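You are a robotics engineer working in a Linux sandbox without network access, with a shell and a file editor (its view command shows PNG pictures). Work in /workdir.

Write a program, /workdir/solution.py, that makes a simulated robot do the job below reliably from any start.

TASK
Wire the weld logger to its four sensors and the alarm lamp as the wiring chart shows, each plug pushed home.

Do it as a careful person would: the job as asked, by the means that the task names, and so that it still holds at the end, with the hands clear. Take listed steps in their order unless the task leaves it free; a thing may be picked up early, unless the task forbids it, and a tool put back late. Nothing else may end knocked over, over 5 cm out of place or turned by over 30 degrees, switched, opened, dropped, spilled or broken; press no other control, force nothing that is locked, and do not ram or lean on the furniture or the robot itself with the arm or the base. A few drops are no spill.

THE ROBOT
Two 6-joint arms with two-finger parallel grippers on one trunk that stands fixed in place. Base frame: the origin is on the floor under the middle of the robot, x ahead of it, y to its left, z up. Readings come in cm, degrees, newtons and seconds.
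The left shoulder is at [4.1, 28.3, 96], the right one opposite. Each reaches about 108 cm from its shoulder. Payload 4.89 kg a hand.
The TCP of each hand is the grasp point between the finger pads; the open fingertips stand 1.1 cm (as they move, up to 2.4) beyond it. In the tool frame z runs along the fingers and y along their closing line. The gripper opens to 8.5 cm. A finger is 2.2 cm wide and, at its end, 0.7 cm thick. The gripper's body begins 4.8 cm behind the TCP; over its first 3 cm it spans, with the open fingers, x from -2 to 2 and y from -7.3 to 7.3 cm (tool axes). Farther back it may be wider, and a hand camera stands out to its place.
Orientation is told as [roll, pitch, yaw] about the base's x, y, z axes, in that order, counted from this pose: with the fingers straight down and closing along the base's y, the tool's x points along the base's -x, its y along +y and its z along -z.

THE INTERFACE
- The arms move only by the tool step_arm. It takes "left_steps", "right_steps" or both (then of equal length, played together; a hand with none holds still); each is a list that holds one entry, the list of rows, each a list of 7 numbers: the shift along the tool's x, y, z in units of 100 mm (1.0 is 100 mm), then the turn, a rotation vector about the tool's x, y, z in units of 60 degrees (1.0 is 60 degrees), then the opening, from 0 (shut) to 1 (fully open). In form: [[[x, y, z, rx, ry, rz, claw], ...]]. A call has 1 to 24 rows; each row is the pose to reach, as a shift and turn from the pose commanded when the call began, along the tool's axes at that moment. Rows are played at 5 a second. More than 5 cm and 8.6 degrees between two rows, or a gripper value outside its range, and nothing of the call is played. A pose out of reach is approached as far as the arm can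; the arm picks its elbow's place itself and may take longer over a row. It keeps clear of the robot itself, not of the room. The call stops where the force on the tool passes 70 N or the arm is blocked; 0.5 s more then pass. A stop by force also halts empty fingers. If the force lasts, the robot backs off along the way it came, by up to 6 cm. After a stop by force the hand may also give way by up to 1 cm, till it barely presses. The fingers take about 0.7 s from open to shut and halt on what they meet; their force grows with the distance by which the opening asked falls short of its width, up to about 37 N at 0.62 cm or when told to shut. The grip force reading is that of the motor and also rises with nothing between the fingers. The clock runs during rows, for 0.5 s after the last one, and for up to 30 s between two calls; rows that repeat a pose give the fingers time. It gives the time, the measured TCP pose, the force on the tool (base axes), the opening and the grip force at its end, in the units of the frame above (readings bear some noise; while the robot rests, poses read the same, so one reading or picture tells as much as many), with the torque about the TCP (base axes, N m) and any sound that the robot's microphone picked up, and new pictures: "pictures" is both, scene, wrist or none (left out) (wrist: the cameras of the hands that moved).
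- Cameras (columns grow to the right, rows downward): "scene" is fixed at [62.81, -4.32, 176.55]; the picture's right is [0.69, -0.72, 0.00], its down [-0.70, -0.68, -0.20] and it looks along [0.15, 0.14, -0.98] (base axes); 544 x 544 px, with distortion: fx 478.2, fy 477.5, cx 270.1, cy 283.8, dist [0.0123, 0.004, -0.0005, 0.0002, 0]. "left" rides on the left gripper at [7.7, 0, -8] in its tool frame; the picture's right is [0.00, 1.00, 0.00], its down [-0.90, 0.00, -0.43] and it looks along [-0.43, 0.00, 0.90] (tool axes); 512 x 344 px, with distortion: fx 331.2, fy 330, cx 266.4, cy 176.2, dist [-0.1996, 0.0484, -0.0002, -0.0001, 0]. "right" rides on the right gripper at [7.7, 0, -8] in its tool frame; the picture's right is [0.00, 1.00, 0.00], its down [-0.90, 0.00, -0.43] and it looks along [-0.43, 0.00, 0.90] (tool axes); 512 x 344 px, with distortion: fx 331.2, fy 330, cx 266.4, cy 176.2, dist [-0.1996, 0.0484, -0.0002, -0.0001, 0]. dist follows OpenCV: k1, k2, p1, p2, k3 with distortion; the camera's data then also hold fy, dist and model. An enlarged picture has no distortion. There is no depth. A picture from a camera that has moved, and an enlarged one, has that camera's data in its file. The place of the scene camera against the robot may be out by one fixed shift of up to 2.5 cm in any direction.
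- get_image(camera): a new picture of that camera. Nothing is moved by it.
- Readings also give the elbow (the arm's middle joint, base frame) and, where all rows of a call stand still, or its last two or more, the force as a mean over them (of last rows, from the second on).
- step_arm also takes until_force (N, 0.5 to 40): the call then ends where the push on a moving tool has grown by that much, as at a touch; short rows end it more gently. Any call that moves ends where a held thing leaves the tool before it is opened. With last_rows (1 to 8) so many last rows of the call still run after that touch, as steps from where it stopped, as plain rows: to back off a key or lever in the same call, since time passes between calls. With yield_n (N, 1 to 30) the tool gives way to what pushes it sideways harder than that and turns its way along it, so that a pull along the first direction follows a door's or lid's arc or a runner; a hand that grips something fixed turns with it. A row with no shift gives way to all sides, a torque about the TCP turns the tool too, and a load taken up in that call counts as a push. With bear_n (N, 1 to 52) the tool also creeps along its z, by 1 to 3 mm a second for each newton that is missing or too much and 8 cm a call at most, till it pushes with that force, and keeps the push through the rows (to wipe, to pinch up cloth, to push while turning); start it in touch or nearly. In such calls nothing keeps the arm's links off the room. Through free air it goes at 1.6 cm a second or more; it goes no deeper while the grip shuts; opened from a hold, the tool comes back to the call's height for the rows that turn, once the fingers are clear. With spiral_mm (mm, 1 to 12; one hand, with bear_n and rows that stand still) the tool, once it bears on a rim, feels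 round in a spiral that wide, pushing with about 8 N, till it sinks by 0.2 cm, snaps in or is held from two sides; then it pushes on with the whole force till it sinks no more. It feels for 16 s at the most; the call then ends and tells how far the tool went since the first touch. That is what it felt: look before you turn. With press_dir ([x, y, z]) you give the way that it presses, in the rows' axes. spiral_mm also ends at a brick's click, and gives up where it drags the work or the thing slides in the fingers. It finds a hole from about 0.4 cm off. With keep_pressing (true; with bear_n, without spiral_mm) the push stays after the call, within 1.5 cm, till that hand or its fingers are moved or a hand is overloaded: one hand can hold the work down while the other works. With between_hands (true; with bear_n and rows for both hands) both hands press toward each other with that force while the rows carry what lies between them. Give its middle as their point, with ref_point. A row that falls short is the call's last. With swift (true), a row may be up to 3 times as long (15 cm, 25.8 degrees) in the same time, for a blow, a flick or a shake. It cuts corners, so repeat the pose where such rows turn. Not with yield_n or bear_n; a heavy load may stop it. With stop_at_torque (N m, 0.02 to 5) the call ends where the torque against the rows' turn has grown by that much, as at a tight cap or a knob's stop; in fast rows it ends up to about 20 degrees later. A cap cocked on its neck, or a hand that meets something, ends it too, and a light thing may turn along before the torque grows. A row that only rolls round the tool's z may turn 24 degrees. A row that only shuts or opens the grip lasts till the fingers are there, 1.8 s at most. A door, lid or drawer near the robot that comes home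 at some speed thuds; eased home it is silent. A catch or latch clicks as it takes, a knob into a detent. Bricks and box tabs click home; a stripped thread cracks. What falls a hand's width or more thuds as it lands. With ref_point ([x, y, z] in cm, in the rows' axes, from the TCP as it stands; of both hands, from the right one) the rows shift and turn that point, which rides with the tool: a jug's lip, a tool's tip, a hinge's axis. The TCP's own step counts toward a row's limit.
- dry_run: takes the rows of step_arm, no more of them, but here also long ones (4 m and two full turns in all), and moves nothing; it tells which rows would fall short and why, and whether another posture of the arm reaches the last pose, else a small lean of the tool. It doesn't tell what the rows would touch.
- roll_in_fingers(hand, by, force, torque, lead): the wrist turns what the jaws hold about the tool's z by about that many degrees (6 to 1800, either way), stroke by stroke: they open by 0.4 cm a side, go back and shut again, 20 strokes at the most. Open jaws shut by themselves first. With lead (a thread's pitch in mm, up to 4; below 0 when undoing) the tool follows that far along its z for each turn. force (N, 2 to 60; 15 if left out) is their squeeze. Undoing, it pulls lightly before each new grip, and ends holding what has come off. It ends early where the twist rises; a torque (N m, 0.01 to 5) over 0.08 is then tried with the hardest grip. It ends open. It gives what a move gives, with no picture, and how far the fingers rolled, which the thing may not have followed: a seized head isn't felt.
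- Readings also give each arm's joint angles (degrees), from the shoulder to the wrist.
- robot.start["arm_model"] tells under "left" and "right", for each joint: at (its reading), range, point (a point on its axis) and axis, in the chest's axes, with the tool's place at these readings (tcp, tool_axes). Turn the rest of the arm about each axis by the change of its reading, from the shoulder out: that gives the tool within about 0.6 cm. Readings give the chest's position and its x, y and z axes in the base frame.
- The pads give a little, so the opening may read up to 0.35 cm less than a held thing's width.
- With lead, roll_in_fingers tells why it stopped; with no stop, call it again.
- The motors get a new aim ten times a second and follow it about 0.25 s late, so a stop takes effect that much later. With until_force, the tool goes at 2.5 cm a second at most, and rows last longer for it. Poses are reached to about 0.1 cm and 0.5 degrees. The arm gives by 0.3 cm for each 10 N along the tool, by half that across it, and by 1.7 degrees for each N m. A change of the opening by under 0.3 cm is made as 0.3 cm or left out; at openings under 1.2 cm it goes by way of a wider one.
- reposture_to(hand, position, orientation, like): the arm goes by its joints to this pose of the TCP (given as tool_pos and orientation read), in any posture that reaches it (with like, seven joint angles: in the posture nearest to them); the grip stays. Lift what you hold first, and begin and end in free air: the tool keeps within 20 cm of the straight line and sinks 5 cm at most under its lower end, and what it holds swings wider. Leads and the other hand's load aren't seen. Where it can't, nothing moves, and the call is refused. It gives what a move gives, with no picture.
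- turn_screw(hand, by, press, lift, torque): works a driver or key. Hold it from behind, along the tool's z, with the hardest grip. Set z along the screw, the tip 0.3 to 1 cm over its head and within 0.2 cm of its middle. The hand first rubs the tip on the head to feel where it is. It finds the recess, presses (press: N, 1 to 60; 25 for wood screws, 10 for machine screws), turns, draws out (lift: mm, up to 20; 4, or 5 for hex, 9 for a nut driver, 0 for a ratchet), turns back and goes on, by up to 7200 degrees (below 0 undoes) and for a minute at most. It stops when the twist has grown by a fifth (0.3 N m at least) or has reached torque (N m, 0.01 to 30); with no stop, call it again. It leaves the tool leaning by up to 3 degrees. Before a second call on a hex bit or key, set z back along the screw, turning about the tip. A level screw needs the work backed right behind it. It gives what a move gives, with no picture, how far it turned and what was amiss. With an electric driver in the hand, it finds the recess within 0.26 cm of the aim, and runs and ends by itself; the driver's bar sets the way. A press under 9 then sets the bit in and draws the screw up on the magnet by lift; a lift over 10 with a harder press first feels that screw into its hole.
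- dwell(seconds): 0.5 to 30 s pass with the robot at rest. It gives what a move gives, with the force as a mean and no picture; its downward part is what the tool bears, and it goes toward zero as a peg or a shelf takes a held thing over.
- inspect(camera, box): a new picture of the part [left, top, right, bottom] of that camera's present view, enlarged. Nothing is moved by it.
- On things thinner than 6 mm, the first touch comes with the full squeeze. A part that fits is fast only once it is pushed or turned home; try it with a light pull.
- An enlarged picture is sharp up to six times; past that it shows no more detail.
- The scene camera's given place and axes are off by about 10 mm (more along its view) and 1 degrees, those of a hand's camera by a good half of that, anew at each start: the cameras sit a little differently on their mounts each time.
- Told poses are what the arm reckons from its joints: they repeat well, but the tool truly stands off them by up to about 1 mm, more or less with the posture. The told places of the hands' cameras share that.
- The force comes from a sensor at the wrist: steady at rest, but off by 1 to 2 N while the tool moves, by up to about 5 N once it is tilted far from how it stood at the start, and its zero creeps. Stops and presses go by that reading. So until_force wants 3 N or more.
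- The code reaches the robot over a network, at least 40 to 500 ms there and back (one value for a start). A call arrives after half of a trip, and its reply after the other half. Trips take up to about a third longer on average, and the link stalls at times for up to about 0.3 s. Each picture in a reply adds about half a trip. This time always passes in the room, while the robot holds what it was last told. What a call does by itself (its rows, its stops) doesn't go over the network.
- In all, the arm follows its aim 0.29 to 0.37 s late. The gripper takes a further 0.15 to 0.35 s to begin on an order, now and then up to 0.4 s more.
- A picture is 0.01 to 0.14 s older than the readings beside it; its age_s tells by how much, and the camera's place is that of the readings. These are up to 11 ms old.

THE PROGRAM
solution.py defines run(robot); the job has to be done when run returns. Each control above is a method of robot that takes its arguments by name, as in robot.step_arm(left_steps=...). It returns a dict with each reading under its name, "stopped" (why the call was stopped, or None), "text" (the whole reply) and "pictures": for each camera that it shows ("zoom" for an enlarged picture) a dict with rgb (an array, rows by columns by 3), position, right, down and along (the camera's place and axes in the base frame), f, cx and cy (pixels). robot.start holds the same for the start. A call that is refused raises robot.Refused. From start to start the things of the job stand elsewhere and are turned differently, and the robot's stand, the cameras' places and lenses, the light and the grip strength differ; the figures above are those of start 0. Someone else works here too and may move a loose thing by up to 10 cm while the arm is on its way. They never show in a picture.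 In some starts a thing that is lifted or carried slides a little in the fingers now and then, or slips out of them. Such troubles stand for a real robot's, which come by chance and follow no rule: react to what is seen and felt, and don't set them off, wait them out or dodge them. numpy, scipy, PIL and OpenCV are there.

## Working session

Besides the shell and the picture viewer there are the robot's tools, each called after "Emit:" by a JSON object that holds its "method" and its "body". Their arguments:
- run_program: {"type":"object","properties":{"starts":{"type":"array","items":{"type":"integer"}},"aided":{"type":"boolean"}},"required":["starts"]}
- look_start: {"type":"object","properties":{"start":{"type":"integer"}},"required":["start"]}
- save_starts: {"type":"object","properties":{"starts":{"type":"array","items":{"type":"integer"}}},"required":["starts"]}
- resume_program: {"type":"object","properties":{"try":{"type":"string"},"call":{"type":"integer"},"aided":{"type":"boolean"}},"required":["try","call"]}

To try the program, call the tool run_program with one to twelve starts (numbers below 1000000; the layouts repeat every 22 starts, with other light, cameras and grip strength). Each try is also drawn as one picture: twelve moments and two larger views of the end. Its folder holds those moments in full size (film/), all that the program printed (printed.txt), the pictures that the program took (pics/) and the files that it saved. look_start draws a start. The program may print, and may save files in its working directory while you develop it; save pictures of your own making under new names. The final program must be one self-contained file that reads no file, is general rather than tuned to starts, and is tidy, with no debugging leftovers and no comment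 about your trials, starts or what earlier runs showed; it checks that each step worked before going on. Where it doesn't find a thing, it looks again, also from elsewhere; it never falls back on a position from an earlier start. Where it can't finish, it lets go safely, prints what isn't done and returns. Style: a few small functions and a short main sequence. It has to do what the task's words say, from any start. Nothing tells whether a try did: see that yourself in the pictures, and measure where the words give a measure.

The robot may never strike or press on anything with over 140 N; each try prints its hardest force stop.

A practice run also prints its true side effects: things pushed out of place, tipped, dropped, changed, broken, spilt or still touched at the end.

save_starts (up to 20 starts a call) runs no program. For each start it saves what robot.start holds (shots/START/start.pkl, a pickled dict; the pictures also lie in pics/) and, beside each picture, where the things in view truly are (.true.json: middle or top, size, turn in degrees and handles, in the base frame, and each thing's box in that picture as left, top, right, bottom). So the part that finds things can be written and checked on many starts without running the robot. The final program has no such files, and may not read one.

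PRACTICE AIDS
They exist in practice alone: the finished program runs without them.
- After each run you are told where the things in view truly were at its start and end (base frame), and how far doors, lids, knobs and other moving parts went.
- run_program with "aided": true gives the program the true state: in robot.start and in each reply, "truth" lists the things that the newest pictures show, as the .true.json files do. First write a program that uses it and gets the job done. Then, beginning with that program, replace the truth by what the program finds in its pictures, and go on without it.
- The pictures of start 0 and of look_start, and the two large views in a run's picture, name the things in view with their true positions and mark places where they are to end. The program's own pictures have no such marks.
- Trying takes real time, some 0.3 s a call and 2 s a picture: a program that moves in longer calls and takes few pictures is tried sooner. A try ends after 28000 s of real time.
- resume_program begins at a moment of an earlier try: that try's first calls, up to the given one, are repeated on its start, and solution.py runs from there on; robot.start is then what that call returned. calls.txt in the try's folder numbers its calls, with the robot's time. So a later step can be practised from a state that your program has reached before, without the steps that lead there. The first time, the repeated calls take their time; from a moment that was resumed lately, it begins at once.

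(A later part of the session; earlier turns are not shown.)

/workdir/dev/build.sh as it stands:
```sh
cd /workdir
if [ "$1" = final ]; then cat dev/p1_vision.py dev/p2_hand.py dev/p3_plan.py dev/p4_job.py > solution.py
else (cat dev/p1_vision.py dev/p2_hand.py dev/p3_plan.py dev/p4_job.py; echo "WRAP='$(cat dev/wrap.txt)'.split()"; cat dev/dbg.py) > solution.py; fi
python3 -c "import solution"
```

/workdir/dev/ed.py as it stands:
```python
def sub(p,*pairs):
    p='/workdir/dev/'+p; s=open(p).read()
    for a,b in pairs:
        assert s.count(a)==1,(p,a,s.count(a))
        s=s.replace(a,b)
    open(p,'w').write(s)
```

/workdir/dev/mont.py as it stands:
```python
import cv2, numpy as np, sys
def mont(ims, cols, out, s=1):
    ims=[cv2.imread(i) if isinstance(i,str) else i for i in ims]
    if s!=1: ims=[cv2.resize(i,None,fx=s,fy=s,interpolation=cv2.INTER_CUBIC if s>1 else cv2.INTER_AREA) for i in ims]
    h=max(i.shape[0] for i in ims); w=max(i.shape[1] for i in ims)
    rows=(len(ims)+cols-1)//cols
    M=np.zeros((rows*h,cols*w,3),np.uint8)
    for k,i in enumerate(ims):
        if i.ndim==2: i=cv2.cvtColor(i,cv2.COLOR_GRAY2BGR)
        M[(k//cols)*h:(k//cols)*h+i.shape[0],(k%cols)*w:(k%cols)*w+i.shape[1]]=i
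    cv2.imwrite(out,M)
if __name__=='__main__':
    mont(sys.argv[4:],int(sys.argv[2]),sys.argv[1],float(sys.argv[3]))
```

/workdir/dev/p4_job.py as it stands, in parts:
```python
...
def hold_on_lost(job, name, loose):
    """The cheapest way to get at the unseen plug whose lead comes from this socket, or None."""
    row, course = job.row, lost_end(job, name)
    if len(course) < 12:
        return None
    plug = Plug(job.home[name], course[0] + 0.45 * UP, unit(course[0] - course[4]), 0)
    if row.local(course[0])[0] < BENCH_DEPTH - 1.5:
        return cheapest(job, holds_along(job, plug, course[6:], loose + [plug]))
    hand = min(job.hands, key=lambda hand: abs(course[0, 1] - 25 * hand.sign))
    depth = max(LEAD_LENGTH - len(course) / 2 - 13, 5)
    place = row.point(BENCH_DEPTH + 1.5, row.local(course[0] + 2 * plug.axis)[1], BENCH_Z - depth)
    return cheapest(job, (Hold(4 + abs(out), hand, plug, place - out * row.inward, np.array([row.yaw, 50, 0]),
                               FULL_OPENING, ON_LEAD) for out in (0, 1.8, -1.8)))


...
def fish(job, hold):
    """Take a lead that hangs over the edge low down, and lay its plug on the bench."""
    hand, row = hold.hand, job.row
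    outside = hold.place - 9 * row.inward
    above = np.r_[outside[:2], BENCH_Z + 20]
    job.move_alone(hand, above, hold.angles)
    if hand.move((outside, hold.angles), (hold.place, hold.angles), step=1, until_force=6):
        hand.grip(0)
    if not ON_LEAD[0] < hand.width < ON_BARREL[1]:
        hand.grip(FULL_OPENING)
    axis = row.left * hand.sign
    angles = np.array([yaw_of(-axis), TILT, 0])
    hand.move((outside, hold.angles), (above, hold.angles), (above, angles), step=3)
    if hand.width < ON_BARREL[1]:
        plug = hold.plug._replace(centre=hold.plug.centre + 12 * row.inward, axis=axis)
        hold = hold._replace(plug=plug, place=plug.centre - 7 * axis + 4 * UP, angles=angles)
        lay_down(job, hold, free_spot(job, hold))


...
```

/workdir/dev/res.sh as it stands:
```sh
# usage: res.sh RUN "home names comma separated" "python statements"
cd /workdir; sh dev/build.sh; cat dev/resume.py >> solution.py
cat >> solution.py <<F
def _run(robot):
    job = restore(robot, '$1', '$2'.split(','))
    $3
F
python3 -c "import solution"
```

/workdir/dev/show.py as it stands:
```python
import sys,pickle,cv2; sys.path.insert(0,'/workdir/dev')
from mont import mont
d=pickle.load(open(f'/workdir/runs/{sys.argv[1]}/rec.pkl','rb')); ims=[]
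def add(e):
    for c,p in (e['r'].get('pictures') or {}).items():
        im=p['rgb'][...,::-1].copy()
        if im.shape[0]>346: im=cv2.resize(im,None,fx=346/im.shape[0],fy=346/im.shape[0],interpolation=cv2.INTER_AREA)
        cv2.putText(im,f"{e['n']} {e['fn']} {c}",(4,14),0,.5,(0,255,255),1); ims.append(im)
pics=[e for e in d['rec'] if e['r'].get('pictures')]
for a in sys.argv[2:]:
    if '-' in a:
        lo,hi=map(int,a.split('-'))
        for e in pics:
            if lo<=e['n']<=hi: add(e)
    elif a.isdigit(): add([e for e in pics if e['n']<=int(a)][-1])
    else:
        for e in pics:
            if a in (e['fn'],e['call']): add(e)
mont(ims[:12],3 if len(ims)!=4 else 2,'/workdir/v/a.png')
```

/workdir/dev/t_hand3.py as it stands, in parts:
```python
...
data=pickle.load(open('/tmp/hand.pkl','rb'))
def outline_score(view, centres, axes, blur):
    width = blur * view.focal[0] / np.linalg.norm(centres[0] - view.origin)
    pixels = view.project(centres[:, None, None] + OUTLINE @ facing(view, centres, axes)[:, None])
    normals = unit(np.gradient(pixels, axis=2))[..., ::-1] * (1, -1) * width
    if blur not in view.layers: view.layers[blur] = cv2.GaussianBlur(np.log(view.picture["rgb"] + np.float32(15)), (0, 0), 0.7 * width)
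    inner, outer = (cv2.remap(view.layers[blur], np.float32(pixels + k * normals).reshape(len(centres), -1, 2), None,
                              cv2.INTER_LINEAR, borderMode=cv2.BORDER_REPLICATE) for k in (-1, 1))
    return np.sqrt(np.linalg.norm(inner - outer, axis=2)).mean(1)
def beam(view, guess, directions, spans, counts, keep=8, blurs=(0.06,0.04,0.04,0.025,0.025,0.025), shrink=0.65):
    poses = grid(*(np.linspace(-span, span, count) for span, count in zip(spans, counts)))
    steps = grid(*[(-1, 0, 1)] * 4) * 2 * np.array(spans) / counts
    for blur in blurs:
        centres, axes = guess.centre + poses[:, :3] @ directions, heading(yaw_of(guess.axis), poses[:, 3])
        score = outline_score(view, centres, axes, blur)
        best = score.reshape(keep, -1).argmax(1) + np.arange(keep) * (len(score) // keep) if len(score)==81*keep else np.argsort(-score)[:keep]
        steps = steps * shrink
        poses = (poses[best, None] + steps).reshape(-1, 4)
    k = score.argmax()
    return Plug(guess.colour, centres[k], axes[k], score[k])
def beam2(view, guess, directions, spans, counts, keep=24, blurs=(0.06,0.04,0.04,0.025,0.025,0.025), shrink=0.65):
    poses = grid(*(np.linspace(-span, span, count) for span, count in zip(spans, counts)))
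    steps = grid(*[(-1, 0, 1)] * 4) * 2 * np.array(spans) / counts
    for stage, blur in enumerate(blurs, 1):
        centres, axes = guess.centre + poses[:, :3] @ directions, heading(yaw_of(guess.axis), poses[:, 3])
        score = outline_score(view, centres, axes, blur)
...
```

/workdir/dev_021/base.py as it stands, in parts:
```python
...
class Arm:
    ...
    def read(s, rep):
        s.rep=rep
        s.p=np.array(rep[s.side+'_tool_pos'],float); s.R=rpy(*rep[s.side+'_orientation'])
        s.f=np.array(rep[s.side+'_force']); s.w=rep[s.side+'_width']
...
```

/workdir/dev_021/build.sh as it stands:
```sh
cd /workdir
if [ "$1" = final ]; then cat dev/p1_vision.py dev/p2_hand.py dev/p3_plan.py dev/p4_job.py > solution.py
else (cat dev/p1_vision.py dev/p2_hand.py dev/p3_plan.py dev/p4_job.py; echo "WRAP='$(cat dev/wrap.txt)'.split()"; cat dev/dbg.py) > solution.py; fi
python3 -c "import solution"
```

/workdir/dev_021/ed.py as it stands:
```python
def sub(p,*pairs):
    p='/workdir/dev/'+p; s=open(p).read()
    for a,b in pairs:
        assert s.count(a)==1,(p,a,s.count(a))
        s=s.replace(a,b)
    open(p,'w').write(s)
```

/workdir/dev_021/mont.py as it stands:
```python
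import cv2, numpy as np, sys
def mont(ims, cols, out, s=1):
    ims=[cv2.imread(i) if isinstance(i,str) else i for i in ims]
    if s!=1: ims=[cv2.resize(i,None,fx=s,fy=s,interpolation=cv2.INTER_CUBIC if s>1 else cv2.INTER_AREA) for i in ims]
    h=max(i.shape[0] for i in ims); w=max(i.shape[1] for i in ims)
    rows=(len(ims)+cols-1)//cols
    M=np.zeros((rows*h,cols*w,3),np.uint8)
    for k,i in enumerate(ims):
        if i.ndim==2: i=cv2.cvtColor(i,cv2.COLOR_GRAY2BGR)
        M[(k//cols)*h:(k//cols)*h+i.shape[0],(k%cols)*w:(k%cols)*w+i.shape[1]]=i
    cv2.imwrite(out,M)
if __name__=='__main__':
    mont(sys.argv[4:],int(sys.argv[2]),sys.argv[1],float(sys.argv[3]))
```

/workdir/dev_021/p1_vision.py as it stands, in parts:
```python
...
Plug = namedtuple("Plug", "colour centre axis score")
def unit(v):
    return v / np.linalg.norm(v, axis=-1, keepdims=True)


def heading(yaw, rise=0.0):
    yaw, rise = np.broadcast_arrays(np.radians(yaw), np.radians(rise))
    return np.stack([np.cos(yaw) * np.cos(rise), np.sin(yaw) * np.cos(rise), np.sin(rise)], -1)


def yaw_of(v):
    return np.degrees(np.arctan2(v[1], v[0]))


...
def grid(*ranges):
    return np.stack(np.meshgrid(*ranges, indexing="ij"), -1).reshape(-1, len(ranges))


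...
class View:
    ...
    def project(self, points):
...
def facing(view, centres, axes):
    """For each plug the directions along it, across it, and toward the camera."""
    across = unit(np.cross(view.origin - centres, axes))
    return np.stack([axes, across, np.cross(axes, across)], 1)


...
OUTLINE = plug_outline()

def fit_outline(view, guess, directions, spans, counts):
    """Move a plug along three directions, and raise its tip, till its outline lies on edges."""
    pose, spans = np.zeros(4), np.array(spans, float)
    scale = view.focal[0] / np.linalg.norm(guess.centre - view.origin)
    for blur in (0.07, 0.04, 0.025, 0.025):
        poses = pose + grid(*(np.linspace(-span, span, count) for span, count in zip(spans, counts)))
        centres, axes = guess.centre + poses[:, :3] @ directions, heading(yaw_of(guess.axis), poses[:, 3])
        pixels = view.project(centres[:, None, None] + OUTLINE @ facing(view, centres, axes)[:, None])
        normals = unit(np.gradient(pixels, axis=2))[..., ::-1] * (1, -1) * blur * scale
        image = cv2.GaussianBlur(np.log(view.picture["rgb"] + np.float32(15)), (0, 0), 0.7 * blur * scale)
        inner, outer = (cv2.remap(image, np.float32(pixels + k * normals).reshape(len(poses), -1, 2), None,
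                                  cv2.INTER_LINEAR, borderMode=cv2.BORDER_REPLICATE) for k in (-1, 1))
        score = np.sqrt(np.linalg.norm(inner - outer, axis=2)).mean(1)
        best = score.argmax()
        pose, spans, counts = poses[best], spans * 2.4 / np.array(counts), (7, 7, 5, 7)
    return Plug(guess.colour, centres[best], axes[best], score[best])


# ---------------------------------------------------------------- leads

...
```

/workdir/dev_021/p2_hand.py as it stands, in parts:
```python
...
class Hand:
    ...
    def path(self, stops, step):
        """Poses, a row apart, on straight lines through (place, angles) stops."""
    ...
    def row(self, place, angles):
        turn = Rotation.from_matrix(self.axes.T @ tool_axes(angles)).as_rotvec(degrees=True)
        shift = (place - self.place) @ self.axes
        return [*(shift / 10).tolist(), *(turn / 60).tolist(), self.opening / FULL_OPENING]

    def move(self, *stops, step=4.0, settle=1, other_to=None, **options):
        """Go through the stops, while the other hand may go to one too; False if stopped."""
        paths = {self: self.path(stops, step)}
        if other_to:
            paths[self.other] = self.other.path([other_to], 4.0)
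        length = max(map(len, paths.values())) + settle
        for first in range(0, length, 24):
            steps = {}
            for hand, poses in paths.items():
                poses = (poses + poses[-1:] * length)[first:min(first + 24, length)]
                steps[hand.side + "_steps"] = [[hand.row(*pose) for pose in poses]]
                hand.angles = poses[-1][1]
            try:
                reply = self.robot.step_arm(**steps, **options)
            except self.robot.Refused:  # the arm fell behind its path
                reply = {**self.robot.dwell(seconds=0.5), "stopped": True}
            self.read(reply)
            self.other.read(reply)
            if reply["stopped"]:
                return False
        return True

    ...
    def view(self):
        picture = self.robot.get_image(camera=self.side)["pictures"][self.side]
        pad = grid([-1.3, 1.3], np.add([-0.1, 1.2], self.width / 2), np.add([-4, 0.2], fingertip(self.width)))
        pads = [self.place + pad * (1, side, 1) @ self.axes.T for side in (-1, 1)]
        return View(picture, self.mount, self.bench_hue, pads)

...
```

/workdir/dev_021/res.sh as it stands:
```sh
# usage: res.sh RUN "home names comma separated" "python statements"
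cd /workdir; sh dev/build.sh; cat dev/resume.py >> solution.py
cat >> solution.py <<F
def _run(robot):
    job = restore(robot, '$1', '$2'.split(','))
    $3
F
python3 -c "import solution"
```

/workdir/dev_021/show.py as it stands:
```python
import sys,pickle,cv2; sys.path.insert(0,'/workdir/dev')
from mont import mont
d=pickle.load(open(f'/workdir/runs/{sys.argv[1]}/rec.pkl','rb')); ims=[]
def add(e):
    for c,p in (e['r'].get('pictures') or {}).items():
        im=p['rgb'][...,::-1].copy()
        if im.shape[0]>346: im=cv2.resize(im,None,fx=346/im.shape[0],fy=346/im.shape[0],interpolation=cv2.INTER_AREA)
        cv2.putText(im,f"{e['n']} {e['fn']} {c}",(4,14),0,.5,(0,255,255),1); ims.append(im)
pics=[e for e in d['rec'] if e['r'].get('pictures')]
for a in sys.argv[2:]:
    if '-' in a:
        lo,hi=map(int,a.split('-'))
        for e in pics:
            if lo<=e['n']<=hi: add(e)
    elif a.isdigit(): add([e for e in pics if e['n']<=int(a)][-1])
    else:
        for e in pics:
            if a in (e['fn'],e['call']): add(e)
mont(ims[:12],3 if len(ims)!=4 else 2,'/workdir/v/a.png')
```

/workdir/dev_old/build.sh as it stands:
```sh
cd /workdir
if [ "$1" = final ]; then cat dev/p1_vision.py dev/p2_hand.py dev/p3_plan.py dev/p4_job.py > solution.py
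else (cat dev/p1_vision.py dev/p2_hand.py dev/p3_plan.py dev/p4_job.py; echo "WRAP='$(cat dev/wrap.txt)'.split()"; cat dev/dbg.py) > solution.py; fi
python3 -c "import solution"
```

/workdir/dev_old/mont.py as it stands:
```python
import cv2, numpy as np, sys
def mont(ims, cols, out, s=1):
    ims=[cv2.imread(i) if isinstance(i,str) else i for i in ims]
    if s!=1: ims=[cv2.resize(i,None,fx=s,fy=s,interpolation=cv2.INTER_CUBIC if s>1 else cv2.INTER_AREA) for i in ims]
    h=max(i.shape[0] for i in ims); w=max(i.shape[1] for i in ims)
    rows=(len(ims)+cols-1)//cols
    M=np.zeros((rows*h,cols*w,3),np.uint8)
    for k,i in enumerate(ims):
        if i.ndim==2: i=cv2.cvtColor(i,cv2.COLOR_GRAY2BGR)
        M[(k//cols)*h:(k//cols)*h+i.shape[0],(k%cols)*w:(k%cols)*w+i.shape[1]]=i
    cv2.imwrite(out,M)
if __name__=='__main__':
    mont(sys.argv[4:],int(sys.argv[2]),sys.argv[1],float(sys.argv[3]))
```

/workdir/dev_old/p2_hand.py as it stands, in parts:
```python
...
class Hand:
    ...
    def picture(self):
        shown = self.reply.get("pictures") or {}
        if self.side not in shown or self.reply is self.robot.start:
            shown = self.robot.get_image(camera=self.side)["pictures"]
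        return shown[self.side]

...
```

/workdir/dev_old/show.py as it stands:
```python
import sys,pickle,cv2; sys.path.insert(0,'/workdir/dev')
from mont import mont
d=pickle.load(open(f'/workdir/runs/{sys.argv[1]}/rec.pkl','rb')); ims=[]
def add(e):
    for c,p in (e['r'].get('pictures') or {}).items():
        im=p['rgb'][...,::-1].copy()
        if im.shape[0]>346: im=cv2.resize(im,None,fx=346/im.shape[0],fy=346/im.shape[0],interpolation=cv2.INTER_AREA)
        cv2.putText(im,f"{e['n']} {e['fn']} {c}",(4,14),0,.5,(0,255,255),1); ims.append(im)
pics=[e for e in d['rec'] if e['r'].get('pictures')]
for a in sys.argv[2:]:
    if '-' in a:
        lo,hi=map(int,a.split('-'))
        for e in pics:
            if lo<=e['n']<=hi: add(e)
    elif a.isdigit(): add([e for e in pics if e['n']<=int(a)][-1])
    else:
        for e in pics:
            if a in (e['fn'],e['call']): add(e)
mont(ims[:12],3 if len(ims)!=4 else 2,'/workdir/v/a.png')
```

```bash
cd /workdir/dev; python3 - <<'E'
s=open('p1_vision.py').read()
a=s.index("def fit_outline("); b=s.index("# ---------------------------------------------------------------- leads")
s=s[:a]+'''def outline_score(view, centres, axes, blur):
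    """How strong the picture's edges are along the outline of a plug at each pose."""
    width = blur * view.focal[0] / np.linalg.norm(centres[0] - view.origin)
    pixels = view.project(centres[:, None, None] + OUTLINE @ facing(view, centres, axes)[:, None])
    normals = unit(np.gradient(pixels, axis=2))[..., ::-1] * (1, -1) * width
    image = cv2.GaussianBlur(np.log(view.picture["rgb"] + np.float32(15)), (0, 0), 0.7 * width)
    inner, outer = (cv2.remap(image, np.float32(pixels + k * normals).reshape(len(centres), -1, 2), None,
                              cv2.INTER_LINEAR, borderMode=cv2.BORDER_REPLICATE) for k in (-1, 1))
    return np.sqrt(np.linalg.norm(inner - outer, axis=2)).mean(1)


def fit_outline(view, guess, directions, spans, counts):
    """Move a plug along three directions, and raise its tip, till its outline lies on edges."""
    poses = grid(*(np.linspace(-span, span, count) for span, count in zip(spans, counts)))
    steps = np.unique(grid(*[(-2, 0, 2)] * 4) * spans / counts, axis=0)
    for stage, blur in enumerate((0.06, 0.04, 0.04, 0.025, 0.025, 0.025), 1):
        centres, axes = guess.centre + poses[:, :3] @ directions, heading(yaw_of(guess.axis), poses[:, 3])
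        score = outline_score(view, centres, axes, blur)
        best = np.argsort(-score)[:50]
        poses = (poses[best, None] + steps * 0.65 ** stage).reshape(-1, 4)
    return Plug(guess.colour, centres[best[0]], axes[best[0]], score[best[0]])


'''+s[b:]
open('p1_vision.py','w').write(s)
E
sh build.sh; python3 - <<'E'
import pickle,sys,numpy as np
sys.path.insert(0,'/workdir'); import solution
res=pickle.load(open('/tmp/hand_res.pkl','rb')); data=pickle.load(open('/tmp/hand.pkl','rb'))
x=res['b2_60']; c=(abs(x[:,2])>.25)|(abs(x[:,3])>4)|(np.hypot(x[:,1],x[:,2])>.7)
print(x[~c].mean(0).round(2),x[~c].std(0).round(2),np.percentile(x[~c,0],[0,1,5]).round(2))
print('; '.join(f"{d['name']} n{d['pushes']}{'' if d['snap'] else 'NO'} s{r[0]:.2f} x{r[1]:.1f} z{r[2]:.1f} r{r[3]:.0f}" for d,r,k in zip(data,x,c) if k or d['pushes']!=1 or not d['snap']))
E
```

```text
[ 0.7   0.04 -0.07 -0.23] [0.05 0.16 0.1  1.18] [0.5  0.56 0.61]
01433:62 n1 s0.68 x-0.0 z0.4 r5; 01433:122 n1NO s0.48 x0.1 z-1.4 r-10; 0144:182 n1 s0.66 x0.0 z-0.3 r-0; 0144:197 n1 s0.66 x-0.2 z-0.1 r-9; 01838:159 n1 s0.74 x-0.1 z-0.4 r2; 01838:213 n1 s0.63 x0.0 z-0.3 r-10; 01838:228 n1 s0.71 x0.3 z0.3 r6; 01838:243 n1 s0.75 x-0.0 z0.2 r4; 01838:324 n1 s0.65 x-0.0 z-0.3 r-8; 01841:144 n1 s0.58 x-0.2 z-0.8 r0; 01841:259 n1NO s0.53 x-0.6 z-1.3 r-30; 01841:278 n1 s0.66 x0.9 z-0.3 r0; 01842:86 n1 s0.63 x-0.1 z-0.2 r-10; 01855:94 n1NO s0.65 x-0.1 z-0.0 r-1; 01855:171 n1 s0.61 x-0.0 z-0.3 r-7; 01862:122 n1NO s0.63 x-0.1 z0.0 r-1; 01923:236 n1 s0.76 x0.2 z0.3 r7; 01924:274 n1 s0.66 x-0.2 z1.2 r13; 01925:261 n1 s0.69 x0.4 z0.3 r6; 01927:147 n1NO s0.50 x0.0 z-0.1 r-3; 01929:233 n1 s0.75 x-0.1 z-0.2 r-10; 01930:199 n1 s0.71 x-0.2 z-0.2 r-12; 02077:168 n1 s0.54 x0.6 z-0.4 r-4; 02084:189 n1 s0.74 x0.1 z0.2 r5; 02131:139 n1NO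 s0.53 x0.1 z0.0 r-2; 02132:34 n1 s0.73 x0.4 z0.5 r11; 02132:128 n2 s0.69 x-0.0 z0.0 r-2; 02134:49 n1 s0.64 x0.2 z-0.4 r1; 02134:202 n1 s0.74 x-0.4 z0.7 r12; 02135:62 n3 s0.59 x0.0 z-0.0 r-1; 02135:142 n4 s0.56 x0.2 z-0.2 r-0; 02139:190 n4 s0.56 x0.5 z0.1 r-2; 02139:230 n1 s0.63 x0.1 z-0.1 r-6; 02143:225 n1 s0.66 x0.4 z-0.1 r4; 02144:178 n1 s0.71 x0.0 z-0.2 r-7; 02144:233 n1 s0.71 x-0.0 z0.4 r2; 02148:105 n1 s0.73 x0.2 z-0.3 r-0; 02148:136 n1NO s0.67 x0.3 z-0.1 r3; 02148:156 n1 s0.64 x0.1 z-0.3 r-10; 02148:258 n1 s0.66 x-0.1 z-0.6 r0; 02199:155 n1 s0.70 x-0.0 z0.3 r6; 02199:187 n1NO s0.49 x-1.3 z-0.9 r-21; 02199:220 n1 s0.66 x-0.1 z-0.5 r-0
```

```bash
cd /workdir/dev; cat > t_force.py <<'E'
import sys,glob,pickle,re,numpy as np,collections
kinds=collections.Counter()
for f in sorted(sum((glob.glob(f'/workdir/runs/{p}*/rec.pkl') for p in sys.argv[1:]),[])):
    d=pickle.load(open(f,'rb')); run=f.split('/')[3]; out=[]
    for e in d['rec']:
        r=e['r']
        if 'left_force' not in r or e['call']!='step_arm': continue
        F=max(np.linalg.norm(r['left_force']),np.linalg.norm(r['right_force']))
        gap=np.linalg.norm(np.subtract(r['left_tool_pos'],r['right_tool_pos']))
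        if F>11 or gap<22: out.append(f"{e['n']}{e['fn']} F{F:.0f} gap{gap:.0f}")
        for l in r['text'].splitlines():
            if not re.match(r'(t|left_\w+|right_\w+|left_joint angles|right_joint angles|chest \w+):',l):
                kinds[(e['fn'] if 'changed by' not in l else '',re.sub(r'-?\d+\.?\d*|left|right','#',l)[:150])]+=1
    if out: print(run,'; '.join(out))
for k,v in kinds.most_common(): print(v,k)
E
python3 t_force.py 019 020 021
```

```text
019_start27 148plug_in F16 gap61
019_start29 284take F26 gap65; 295take F18 gap65
019_start30 153take F12 gap52
021_start37 32take F12 gap63; 335look_at_plug F1 gap20; 337take F1 gap20; 338take F1 gap21; 339take F1 gap21; 340take F1 gap21; 343take F50 gap15; 349look_at_plug F1 gap20; 351take F1 gap20; 352take F1 gap20; 353take F1 gap20; 354take F1 gap20; 357take F20 gap16; 363look_at_plug F1 gap20; 365take F1 gap21; 366take F1 gap21; 367take F1 gap21; 368take F1 gap21; 371take F49 gap15; 377look_at_plug F1 gap20; 379take F1 gap20; 380take F1 gap20; 381take F1 gap20; 382take F1 gap20; 385take F52 gap15
021_start48 256take F11 gap62
1654 ('take', "# joints allow a turn about the tool's z of: [#, #]")
1632 ('take', '#_mean force: [#, #, #]')
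913 ('survey', "# joints allow a turn about the tool's z of: [#, #]")
892 ('survey', '#_mean force: [#, #, #]')
712 ('look_at_plug', "# joints allow a turn about the tool's z of: [#, #]")
672 ('look_at_plug', '#_mean force: [#, #, #]')
648 ('carry', '#_mean force: [#, #, #]')
528 ('find_row', '#_mean force: [#, #, #]')
528 ('find_row', "# joints allow a turn about the tool's z of: [#, #]")
526 ('', '#_mean force: [#, #, #]')
526 ('', "# joints allow a turn about the tool's z of: [#, #]")
504 ('plug_in', '#_mean force: [#, #, #]')
504 ('plug_in', "# joints allow a turn about the tool's z of: [#, #]")
432 ('look_at_seats', "# joints allow a turn about the tool's z of: [#, #]")
399 ('', "stopped in row # (# hand): the force on the tool changed by as much as was asked; the commanded pose now lies on the row's line, as far along as the t")
384 ('look_at_seats', '#_mean force: [#, #, #]')
363 ('carry', "# joints allow a turn about the tool's z of: [#, #]")
311 ('lay_down', "# joints allow a turn about the tool's z of: [#, #]")
239 ('plug_in', 'heard: snap')
214 ('lay_down', '#_mean force: [#, #, #]')
193 ('press_again', "# joints allow a turn about the tool's z of: [#, #]")
152 ('press_again', '#_mean force: [#, #, #]')
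81 ('take', 'stops so far: #, the hardest at # N')
77 ('look_at_lead', "# joints allow a turn about the tool's z of: [#, #]")
74 ('look_at_lead', '#_mean force: [#, #, #]')
44 ('survey', 'stops so far: #, the hardest at # N')
40 ('look_at_seats', 'stops so far: #, the hardest at # N')
26 ('fish', "# joints allow a turn about the tool's z of: [#, #]")
23 ('', 'stops so far: #, the hardest at # N')
20 ('plug_in', 'stops so far: #, the hardest at # N')
16 ('fish', '#_mean force: [#, #, #]')
16 ('look_at_plug', 'stops so far: #, the hardest at # N')
16 ('take', '# hand out of reach, approached as far as the arm can: row # (row #: the arm would meet the other arm; short by # cm and # degrees)')
15 ('carry', 'stops so far: #, the hardest at # N')
12 ('carry', 'stopped in row # (# hand): the held thing # the tool; the commanded pose is now the measured one')
12 ('press_again', 'stops so far: #, the hardest at # N')
9 ('lay_down', 'stops so far: #, the hardest at # N')
6 ('fish', "# hand out of reach, approached as far as the arm can: row # (row #: the arm would meet the robot's body; short by # cm and # degrees)")
5 ('take', 'stopped in row # (# hand): the held thing # the tool; the commanded pose is now the measured one')
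2 ('take', 'stopped in row # (# hand): the force on the tool passed its limit at # N (the readings are from after the stop); the commanded pose is now the measure')
2 ('carry', 'heard: thud')
1 ('plug_in', 'stopped in row # (# hand): the held thing # the tool; the commanded pose is now the measured one')
1 ('take', 'heard: thud')
1 ('take', 'heard: thud, thud')
1 ('carry', 'heard: pop')
1 ('take', 'the # wrist leant on something, up to # N')
1 ('take', 'stopped in row # (# hand): the force on the tool passed its limit at # N (the readings are from after the stop) (hand on the other arm); the commanded')
1 ('look_at_lead', 'stops so far: #, the hardest at # N')
```

```bash
cd /workdir; python3 - <<'E'
import pickle,glob,re
for run in ('021_start43','021_start34','019_start30'):
    d=pickle.load(open(f'runs/{run}/rec.pkl','rb'))
    for e in d['rec']:
        if e['fn']=='fish':
            r=e['r']; s='right' if '30' in run else 'left'
            print(run[-2:],e['n'],r[s+'_tool_pos'],r[s+'_orientation'],r[s+'_width'],r[s+'_force'],[l[45:] for l in r['text'].splitlines() if 'out of reach' in l],(r['stopped'] or '')[:60])
E
python3 dev/show.py 021_start43 160-167 190-201 210-216; python3 - <<'E'
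import cv2
a=cv2.imread('/workdir/v/a.png'); print(a.shape)
E
```

```text
43 168 [47.44, 28.02, 94.18] [0.0, -49.8, 0.0] 8.51 [2.1, 0.0, -0.4] [] 
43 169 [47.4, 28.06, 73.73] [0.0, -49.8, 0.0] 8.51 [1.1, -0.6, 0.0] ["the arm can: row 21 (row 21: the arm would meet the robot's body; short by 0.4 cm and 0.0 degrees)"] 
43 170 [47.4, 28.06, 73.74] [0.0, -49.8, 0.0] 8.51 [1.2, -0.8, -0.1] ["the arm can: row 1 (row 1: the arm would meet the robot's body; short by 4.3 cm and 0.0 degrees)"] 
43 172 [47.4, 28.06, 73.74] [0.0, -49.8, 0.0] 8.51 [1.0, -0.7, -0.1] [] 
43 173 [47.4, 28.06, 73.74] [0.0, -49.8, 0.0] 8.51 [1.2, -0.5, 0.2] [] 
43 174 [47.4, 28.06, 73.74] [0.0, -49.8, 0.0] 8.51 [1.2, -0.6, 0.0] ["the arm can: row 1 (row 1: the arm would meet the robot's body; short by 2.6 cm and 0.0 degrees)"] 
43 176 [47.4, 28.06, 73.74] [0.0, -49.8, 0.0] 8.51 [1.1, -0.6, 0.1] [] 
43 202 [47.51, 19.81, 93.98] [0.1, -50.2, 0.3] 8.51 [1.4, -0.5, 0.1] [] 
43 203 [47.44, 19.85, 70.36] [0.1, -50.1, -0.2] 8.51 [1.7, -0.4, 0.6] [] 
43 204 [56.4, 19.87, 58.4] [0.1, -50.0, 0.2] 8.51 [1.1, -1.2, -0.5] [] 
43 205 [56.47, 19.85, 58.39] [0.1, -50.0, 0.0] 0.32 [1.1, -1.5, -0.3] [] 
43 206 [47.5, 19.9, 94.06] [-0.2, -33.1, -39.9] 0.32 [1.0, -0.4, -0.2] [] 
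43 207 [47.51, 19.91, 93.98] [-0.2, -12.2, -89.7] 0.32 [0.0, -0.3, -0.8] [] 
34 149 [47.48, 32.94, 94.03] [0.0, -49.9, -0.5] 8.53 [-1.6, 1.9, -2.3] [] 
34 150 [47.47, 32.92, 92.82] [0.0, -49.9, -0.5] 8.53 [-1.7, 1.7, -2.2] ["the arm can: row 2 (row 2: the arm would meet the robot's body; short by 0.7 cm and 0.0 degrees)"] 
34 152 [47.47, 32.92, 92.83] [0.0, -49.9, -0.5] 8.53 [-1.7, 1.8, -2.0] [] 
34 153 [47.47, 32.92, 92.83] [0.0, -49.9, -0.5] 8.53 [-1.7, 1.5, -2.1] [] 
34 154 [47.47, 32.92, 92.83] [0.0, -49.9, -0.5] 8.53 [-1.7, 1.7, -2.1] ["the arm can: row 1 (row 1: the arm would meet the robot's body; short by 2.9 cm and 0.0 degrees)"] 
34 155 [47.47, 32.92, 92.83] [0.0, -49.9, -0.5] 8.53 [-1.8, 1.6, -2.0] ["the arm can: row 1 (row 1: the arm would meet the robot's body; short by 1.8 cm and 0.0 degrees)"] 
30 132 [47.26, -13.31, 94.14] [0.3, -49.6, -0.2] 8.51 [-1.8, -1.7, -2.1] [] 
30 133 [47.38, -13.29, 70.43] [-0.1, -49.9, 0.1] 8.51 [-1.8, -2.3, -1.7] [] 
30 134 [56.37, -13.27, 58.44] [-0.2, -49.9, -0.4] 8.51 [-3.0, -2.3, -1.4] [] 
30 135 [56.37, -13.28, 58.44] [-0.1, -49.9, -0.4] 0.29 [-2.8, -2.4, -1.2] [] 
30 136 [47.18, -13.36, 94.03] [0.2, -33.3, 39.8] 0.29 [-0.4, -1.0, -0.7] [] 
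30 137 [47.3, -13.22, 93.91] [0.0, -12.0, 89.9] 0.29 [0.2, 0.0, -0.4] [] 
(1384, 1536, 3)
```

View /workdir/v/a.png

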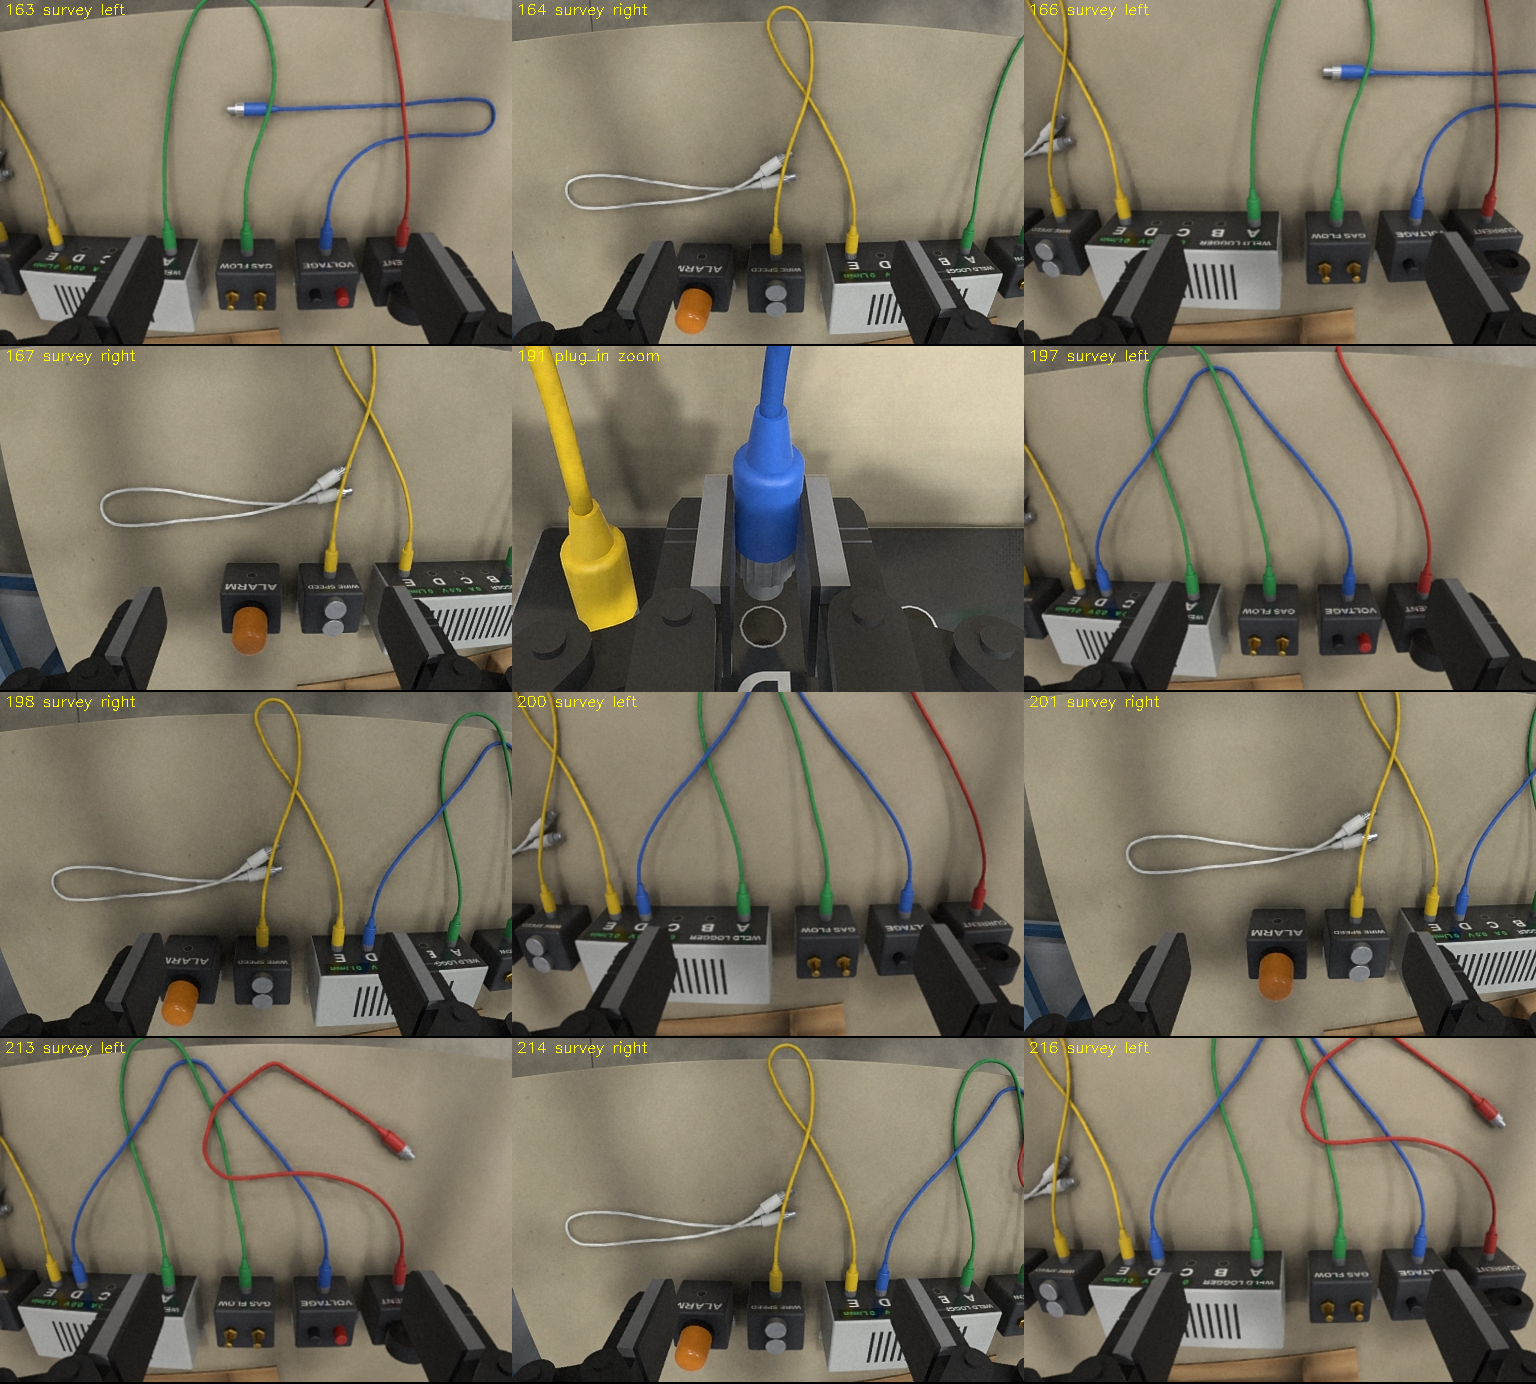

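```bash
cd /workdir/dev; python3 - <<'E'
from ed import sub
sub('p2_hand.py',('''            if reply["stopped"]:
                return False''','''            if reply["stopped"] or "out of reach" in reply["text"]:
                return False'''),
 ('''while the other hand may go to one too; False if stopped."""''','''while the other hand may go to one too; False if it falls short."""'''))
sub('p4_job.py',("np.array([row.yaw, 50, 0])","np.array([row.yaw, 36, 0])"),
 ("outside = hold.place - 9 * row.inward","outside = hold.place - 5 * row.inward"),
 ("hand.move((outside, hold.angles), (above, hold.angles), (above, angles), step=3)",
  "hand.move((np.r_[outside[:2], hand.place[2]], hold.angles), (above, hold.angles), (above, angles), step=3)"))
E
sh res.sh 021_start44 "" "
    out=[]
    for hand in job.hands:
        for y in (0,12,22,28,34,40,48,56):
            a=np.array([0,36,0.]); p=np.array([54.6,y*hand.sign,52]); o=p-(5,0,0); ab=np.r_[o[:2],94]
            job.move_alone(hand,ab,a); r0=hand.place.round(0)
            r1=hand.move((o,a),(p,a),step=3); p1=hand.place.round(0)
            r2=hand.move((np.r_[o[:2],hand.place[2]],a),(ab,a),(ab,(-90*hand.sign,12,0)),step=3)
            out.append(f'{hand.side} {y} {r0} {r1} {p1} {r2}')
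    open('out.txt','w').write('\\\\n'.join(out))
"; tail -12 ../solution.py
```

```text
    job = restore(robot, '021_start44', ''.split(','))
    
    out=[]
    for hand in job.hands:
        for y in (0,12,22,28,34,40,48,56):
            a=np.array([0,36,0.]); p=np.array([54.6,y*hand.sign,52]); o=p-(5,0,0); ab=np.r_[o[:2],94]
            job.move_alone(hand,ab,a); r0=hand.place.round(0)
            r1=hand.move((o,a),(p,a),step=3); p1=hand.place.round(0)
            r2=hand.move((np.r_[o[:2],hand.place[2]],a),(ab,a),(ab,(-90*hand.sign,12,0)),step=3)
            out.append(f'{hand.side} {y} {r0} {r1} {p1} {r2}')
    open('out.txt','w').write('\\n'.join(out))
```

Emit:
{"method": "resume_program", "body": {"try": "021_start44", "call": 23}}

```text
start 44: the program ran to its end; ended at 299 s after 65 calls; force stops 0; side effects: none; picture: runs/023_start44/film.png
truly, at the start (base frame, cm): red lead middle [69.3, 17.2, 74.3]; red plug middle [68.7, 0.6, 74.7], turned 17.0 degrees; red plug middle [72.6, 1.0, 74.7], turned 18.0 degrees; blue lead middle [73.8, 30.1, 74.4]; blue plug middle [69.0, 14.4, 74.7], turned 164.0 degrees; blue plug middle [73.6, 13.2, 74.8], turned -151.0 degrees; green lead middle [76.8, 19.2, 74.4]; green plug middle [78.6, 2.6, 74.7], turned -172.0 degrees; green plug middle [82.4, 3.6, 74.7], turned -169.0 degrees; yellow lead middle [66.8, -25.2, 74.3]; yellow plug middle [66.3, -8.6, 74.7], turned 5.0 degrees; yellow plug middle [70.3, -9.0, 74.7], turned 59.0 degrees; white lead middle [81.6, -33.9, 74.3]; white plug middle [78.9, -17.5, 74.7], turned 37.0 degrees; white plug middle [82.9, -17.4, 74.7], turned 18.0 degrees
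truly, at the end (base frame, cm): red lead middle [69.3, 17.2, 74.3]; red plug middle [68.7, 0.6, 74.7], turned 17.0 degrees; red plug middle [72.6, 1.0, 74.7], turned 18.0 degrees; blue lead middle [73.8, 30.1, 74.4]; blue plug middle [69.0, 14.4, 74.7], turned 164.0 degrees; blue plug middle [73.6, 13.2, 74.8], turned -151.0 degrees; green lead middle [76.8, 19.2, 74.4]; green plug middle [78.6, 2.6, 74.7], turned -172.0 degrees; green plug middle [82.4, 3.6, 74.7], turned -169.0 degrees; yellow lead middle [66.8, -25.2, 74.3]; yellow plug middle [66.3, -8.6, 74.7], turned 5.0 degrees; yellow plug middle [70.3, -9.0, 74.7], turned 59.0 degrees; white lead middle [81.6, -33.9, 74.3]; white plug middle [78.9, -17.5, 74.7], turned 37.0 degrees; white plug middle [82.9, -17.4, 74.7], turned 18.0 degrees
home 0 calls 65
```

```bash
cd /workdir; cat runs/023_start44/out.txt; echo; python3 dev/t_force.py 023 | cut -c1-170 | head; sh dev/res.sh 021_start43 "CURRENT,GAS FLOW,A,WIRE SPEED,E,VOLTAGE" "
    survey(job, VIEWPOINTS[:2])
    h=hold_on_lost(job,'CURRENT',[]); _say(_fmt(h), h.place); fish(job,h); survey(job, VIEWPOINTS[:1])
"
```

```text
left 0 [50. -0. 94.] True [55. -0. 52.] True\nleft 12 [50. 12. 94.] True [55. 12. 52.] True\nleft 22 [50. 22. 94.] True [55. 22. 52.] True\nleft 28 [50. 28. 94.] True [55. 28. 52.] True\nleft 34 [50. 34. 94.] True [54. 34. 52.] True\nleft 40 [50. 40. 94.] False [50. 40. 66.] True\nleft 48 [50. 48. 94.] False [50. 48. 71.] True\nleft 56 [50. 56. 94.] False [50. 56. 70.] True\nright 0 [50. -0. 94.] True [55.  0. 52.] True\nright 12 [ 50. -12.  94.] True [ 55. -12.  52.] True\nright 22 [ 50. -22.  94.] True [ 55. -22.  52.] True\nright 28 [ 50. -28.  94.] True [ 55. -28.  52.] True\nright 34 [ 50. -34.  94.] True [ 55. -34.  52.] True\nright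 40 [ 49. -40.  94.] False [ 50. -40.  68.] True\nright 48 [ 50. -48.  94.] False [ 50. -48.  71.] True\nright 56 [ 49. -56.  94.] False [ 49. -56.  70.] True
81 ('', "# joints allow a turn about the tool's z of: [#, #]")
32 ('', '#_mean force: [#, #, #]')
6 ('', "# hand out of reach, approached as far as the arm can: row # (row #: the arm would meet the robot's body; short by # cm and # degrees)")
```

Emit:
{"method": "resume_program", "body": {"try": "021_start43", "call": 164}}

```text
start 43: the program ran to its end; ended at 437 s after 19 calls; force stops 0; side effects: none; picture: runs/024_start43/film.png
truly, at the start (base frame, cm): red lead middle [60.4, 14.5, 74.0]; red plug middle [66.4, -1.0, 74.7], turned -152.0 degrees; red plug middle [69.9, 0.9, 74.7], turned -152.0 degrees; blue lead middle [75.3, 30.0, 74.3]; blue plug middle [69.1, 14.6, 74.7], turned -2.0 degrees; blue plug middle [73.0, 13.5, 74.7], turned 22.0 degrees; green lead middle [81.6, 15.6, 74.3]; green plug middle [77.3, 0.2, 74.7], turned 8.0 degrees; green plug middle [81.1, -1.0, 74.7], turned -13.0 degrees; yellow lead middle [67.5, -33.6, 74.3]; yellow plug middle [63.7, -17.5, 74.7], turned 16.0 degrees; yellow plug middle [67.7, -17.0, 74.7], turned 71.0 degrees; white lead middle [80.8, -36.2, 74.3]; white plug middle [79.9, -20.3, 74.7], turned 34.0 degrees; white plug middle [83.8, -19.6, 74.7], turned 17.0 degrees
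truly, at the end (base frame, cm): red lead middle [70.9, 21.7, 77.9]; red plug middle [84.2, 32.0, 77.6], turned -90.0 degrees; red plug middle [59.5, 26.0, 74.8], turned 95.0 degrees; blue lead middle [70.5, 30.6, 74.8]; blue plug middle [68.9, 13.5, 74.8], turned -178.0 degrees; blue plug middle [84.2, 22.5, 77.6], turned 126.0 degrees; green lead middle [68.1, 9.8, 75.5]; green plug middle [84.2, 3.5, 77.5], turned 115.0 degrees; green plug middle [84.2, 13.0, 77.6], turned 91.0 degrees; yellow lead middle [68.6, -18.5, 75.4]; yellow plug middle [84.2, -22.0, 77.6], turned -86.0 degrees; yellow plug middle [84.2, -12.5, 77.6], turned 81.0 degrees; white lead middle [78.3, -38.0, 74.4]; white plug middle [76.6, -22.2, 74.8], turned 164.0 degrees; white plug middle [74.5, -22.2, 74.9], turned -4.0 degrees
home 6 calls 19
```

```bash
cd /workdir; ls dev; wc -l dev/p*.py; cat dev/build.sh; cat runs/024_start43/log.txt | head -60
```

```text
base.py
build.sh
cal0.py
cal1.py
cam.py
col0.py
col1.py
dbg.py
ed.py
ex1.py
ex2.py
ex3.py
ex4.py
ex5.py
ex6.py
ex7.py
ex8.py
ex9.py
kin.py
mont.py
p1_vision.py
p2_hand.py
p3_plan.py
p4_job.py
rec.py
res.sh
resume.py
show.py
sum.py
t_cal2.py
t_choose.py
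t_comp.py
t_det.py
t_drag.py
t_edge.py
t_end.py
t_force.py
t_hand.py
t_hand2.py
t_hand3.py
t_hold.py
t_plan.py
t_rank.py
t_seat.py
t_trace.py
t_x.py
wrap.txt
  382 dev/p1_vision.py
  112 dev/p2_hand.py
  141 dev/p3_plan.py
  505 dev/p4_job.py
 1140 total
cd /workdir
if [ "$1" = final ]; then cat dev/p1_vision.py dev/p2_hand.py dev/p3_plan.py dev/p4_job.py > solution.py
else (cat dev/p1_vision.py dev/p2_hand.py dev/p3_plan.py dev/p4_job.py; echo "WRAP='$(cat dev/wrap.txt)'.split()"; cat dev/dbg.py) > solution.py; fi
python3 -c "import solution"
[6 t375] survey: b(68.9,13.9,74.8,-90,0.70)  w(75.1,-23.0,74.8,132,0.50) 
Hold(fish l red [58.6 28.6] sc0.00 ang[ 0. 36.  0.] w8.5 s2.2 z55.50 -> None c4.0) [56.46 28.16 55.5 ]
[12 t409] free_spot: [ 2.24 -5.8   0.  ]
[13 t426] carry: True
[16 t432] lay_down: None
[16 t432] fish: None
[19 t436] survey: r(59.4,25.9,74.8,-178,0.50)  w(75.2,-23.2,74.8,133,0.49) 
```

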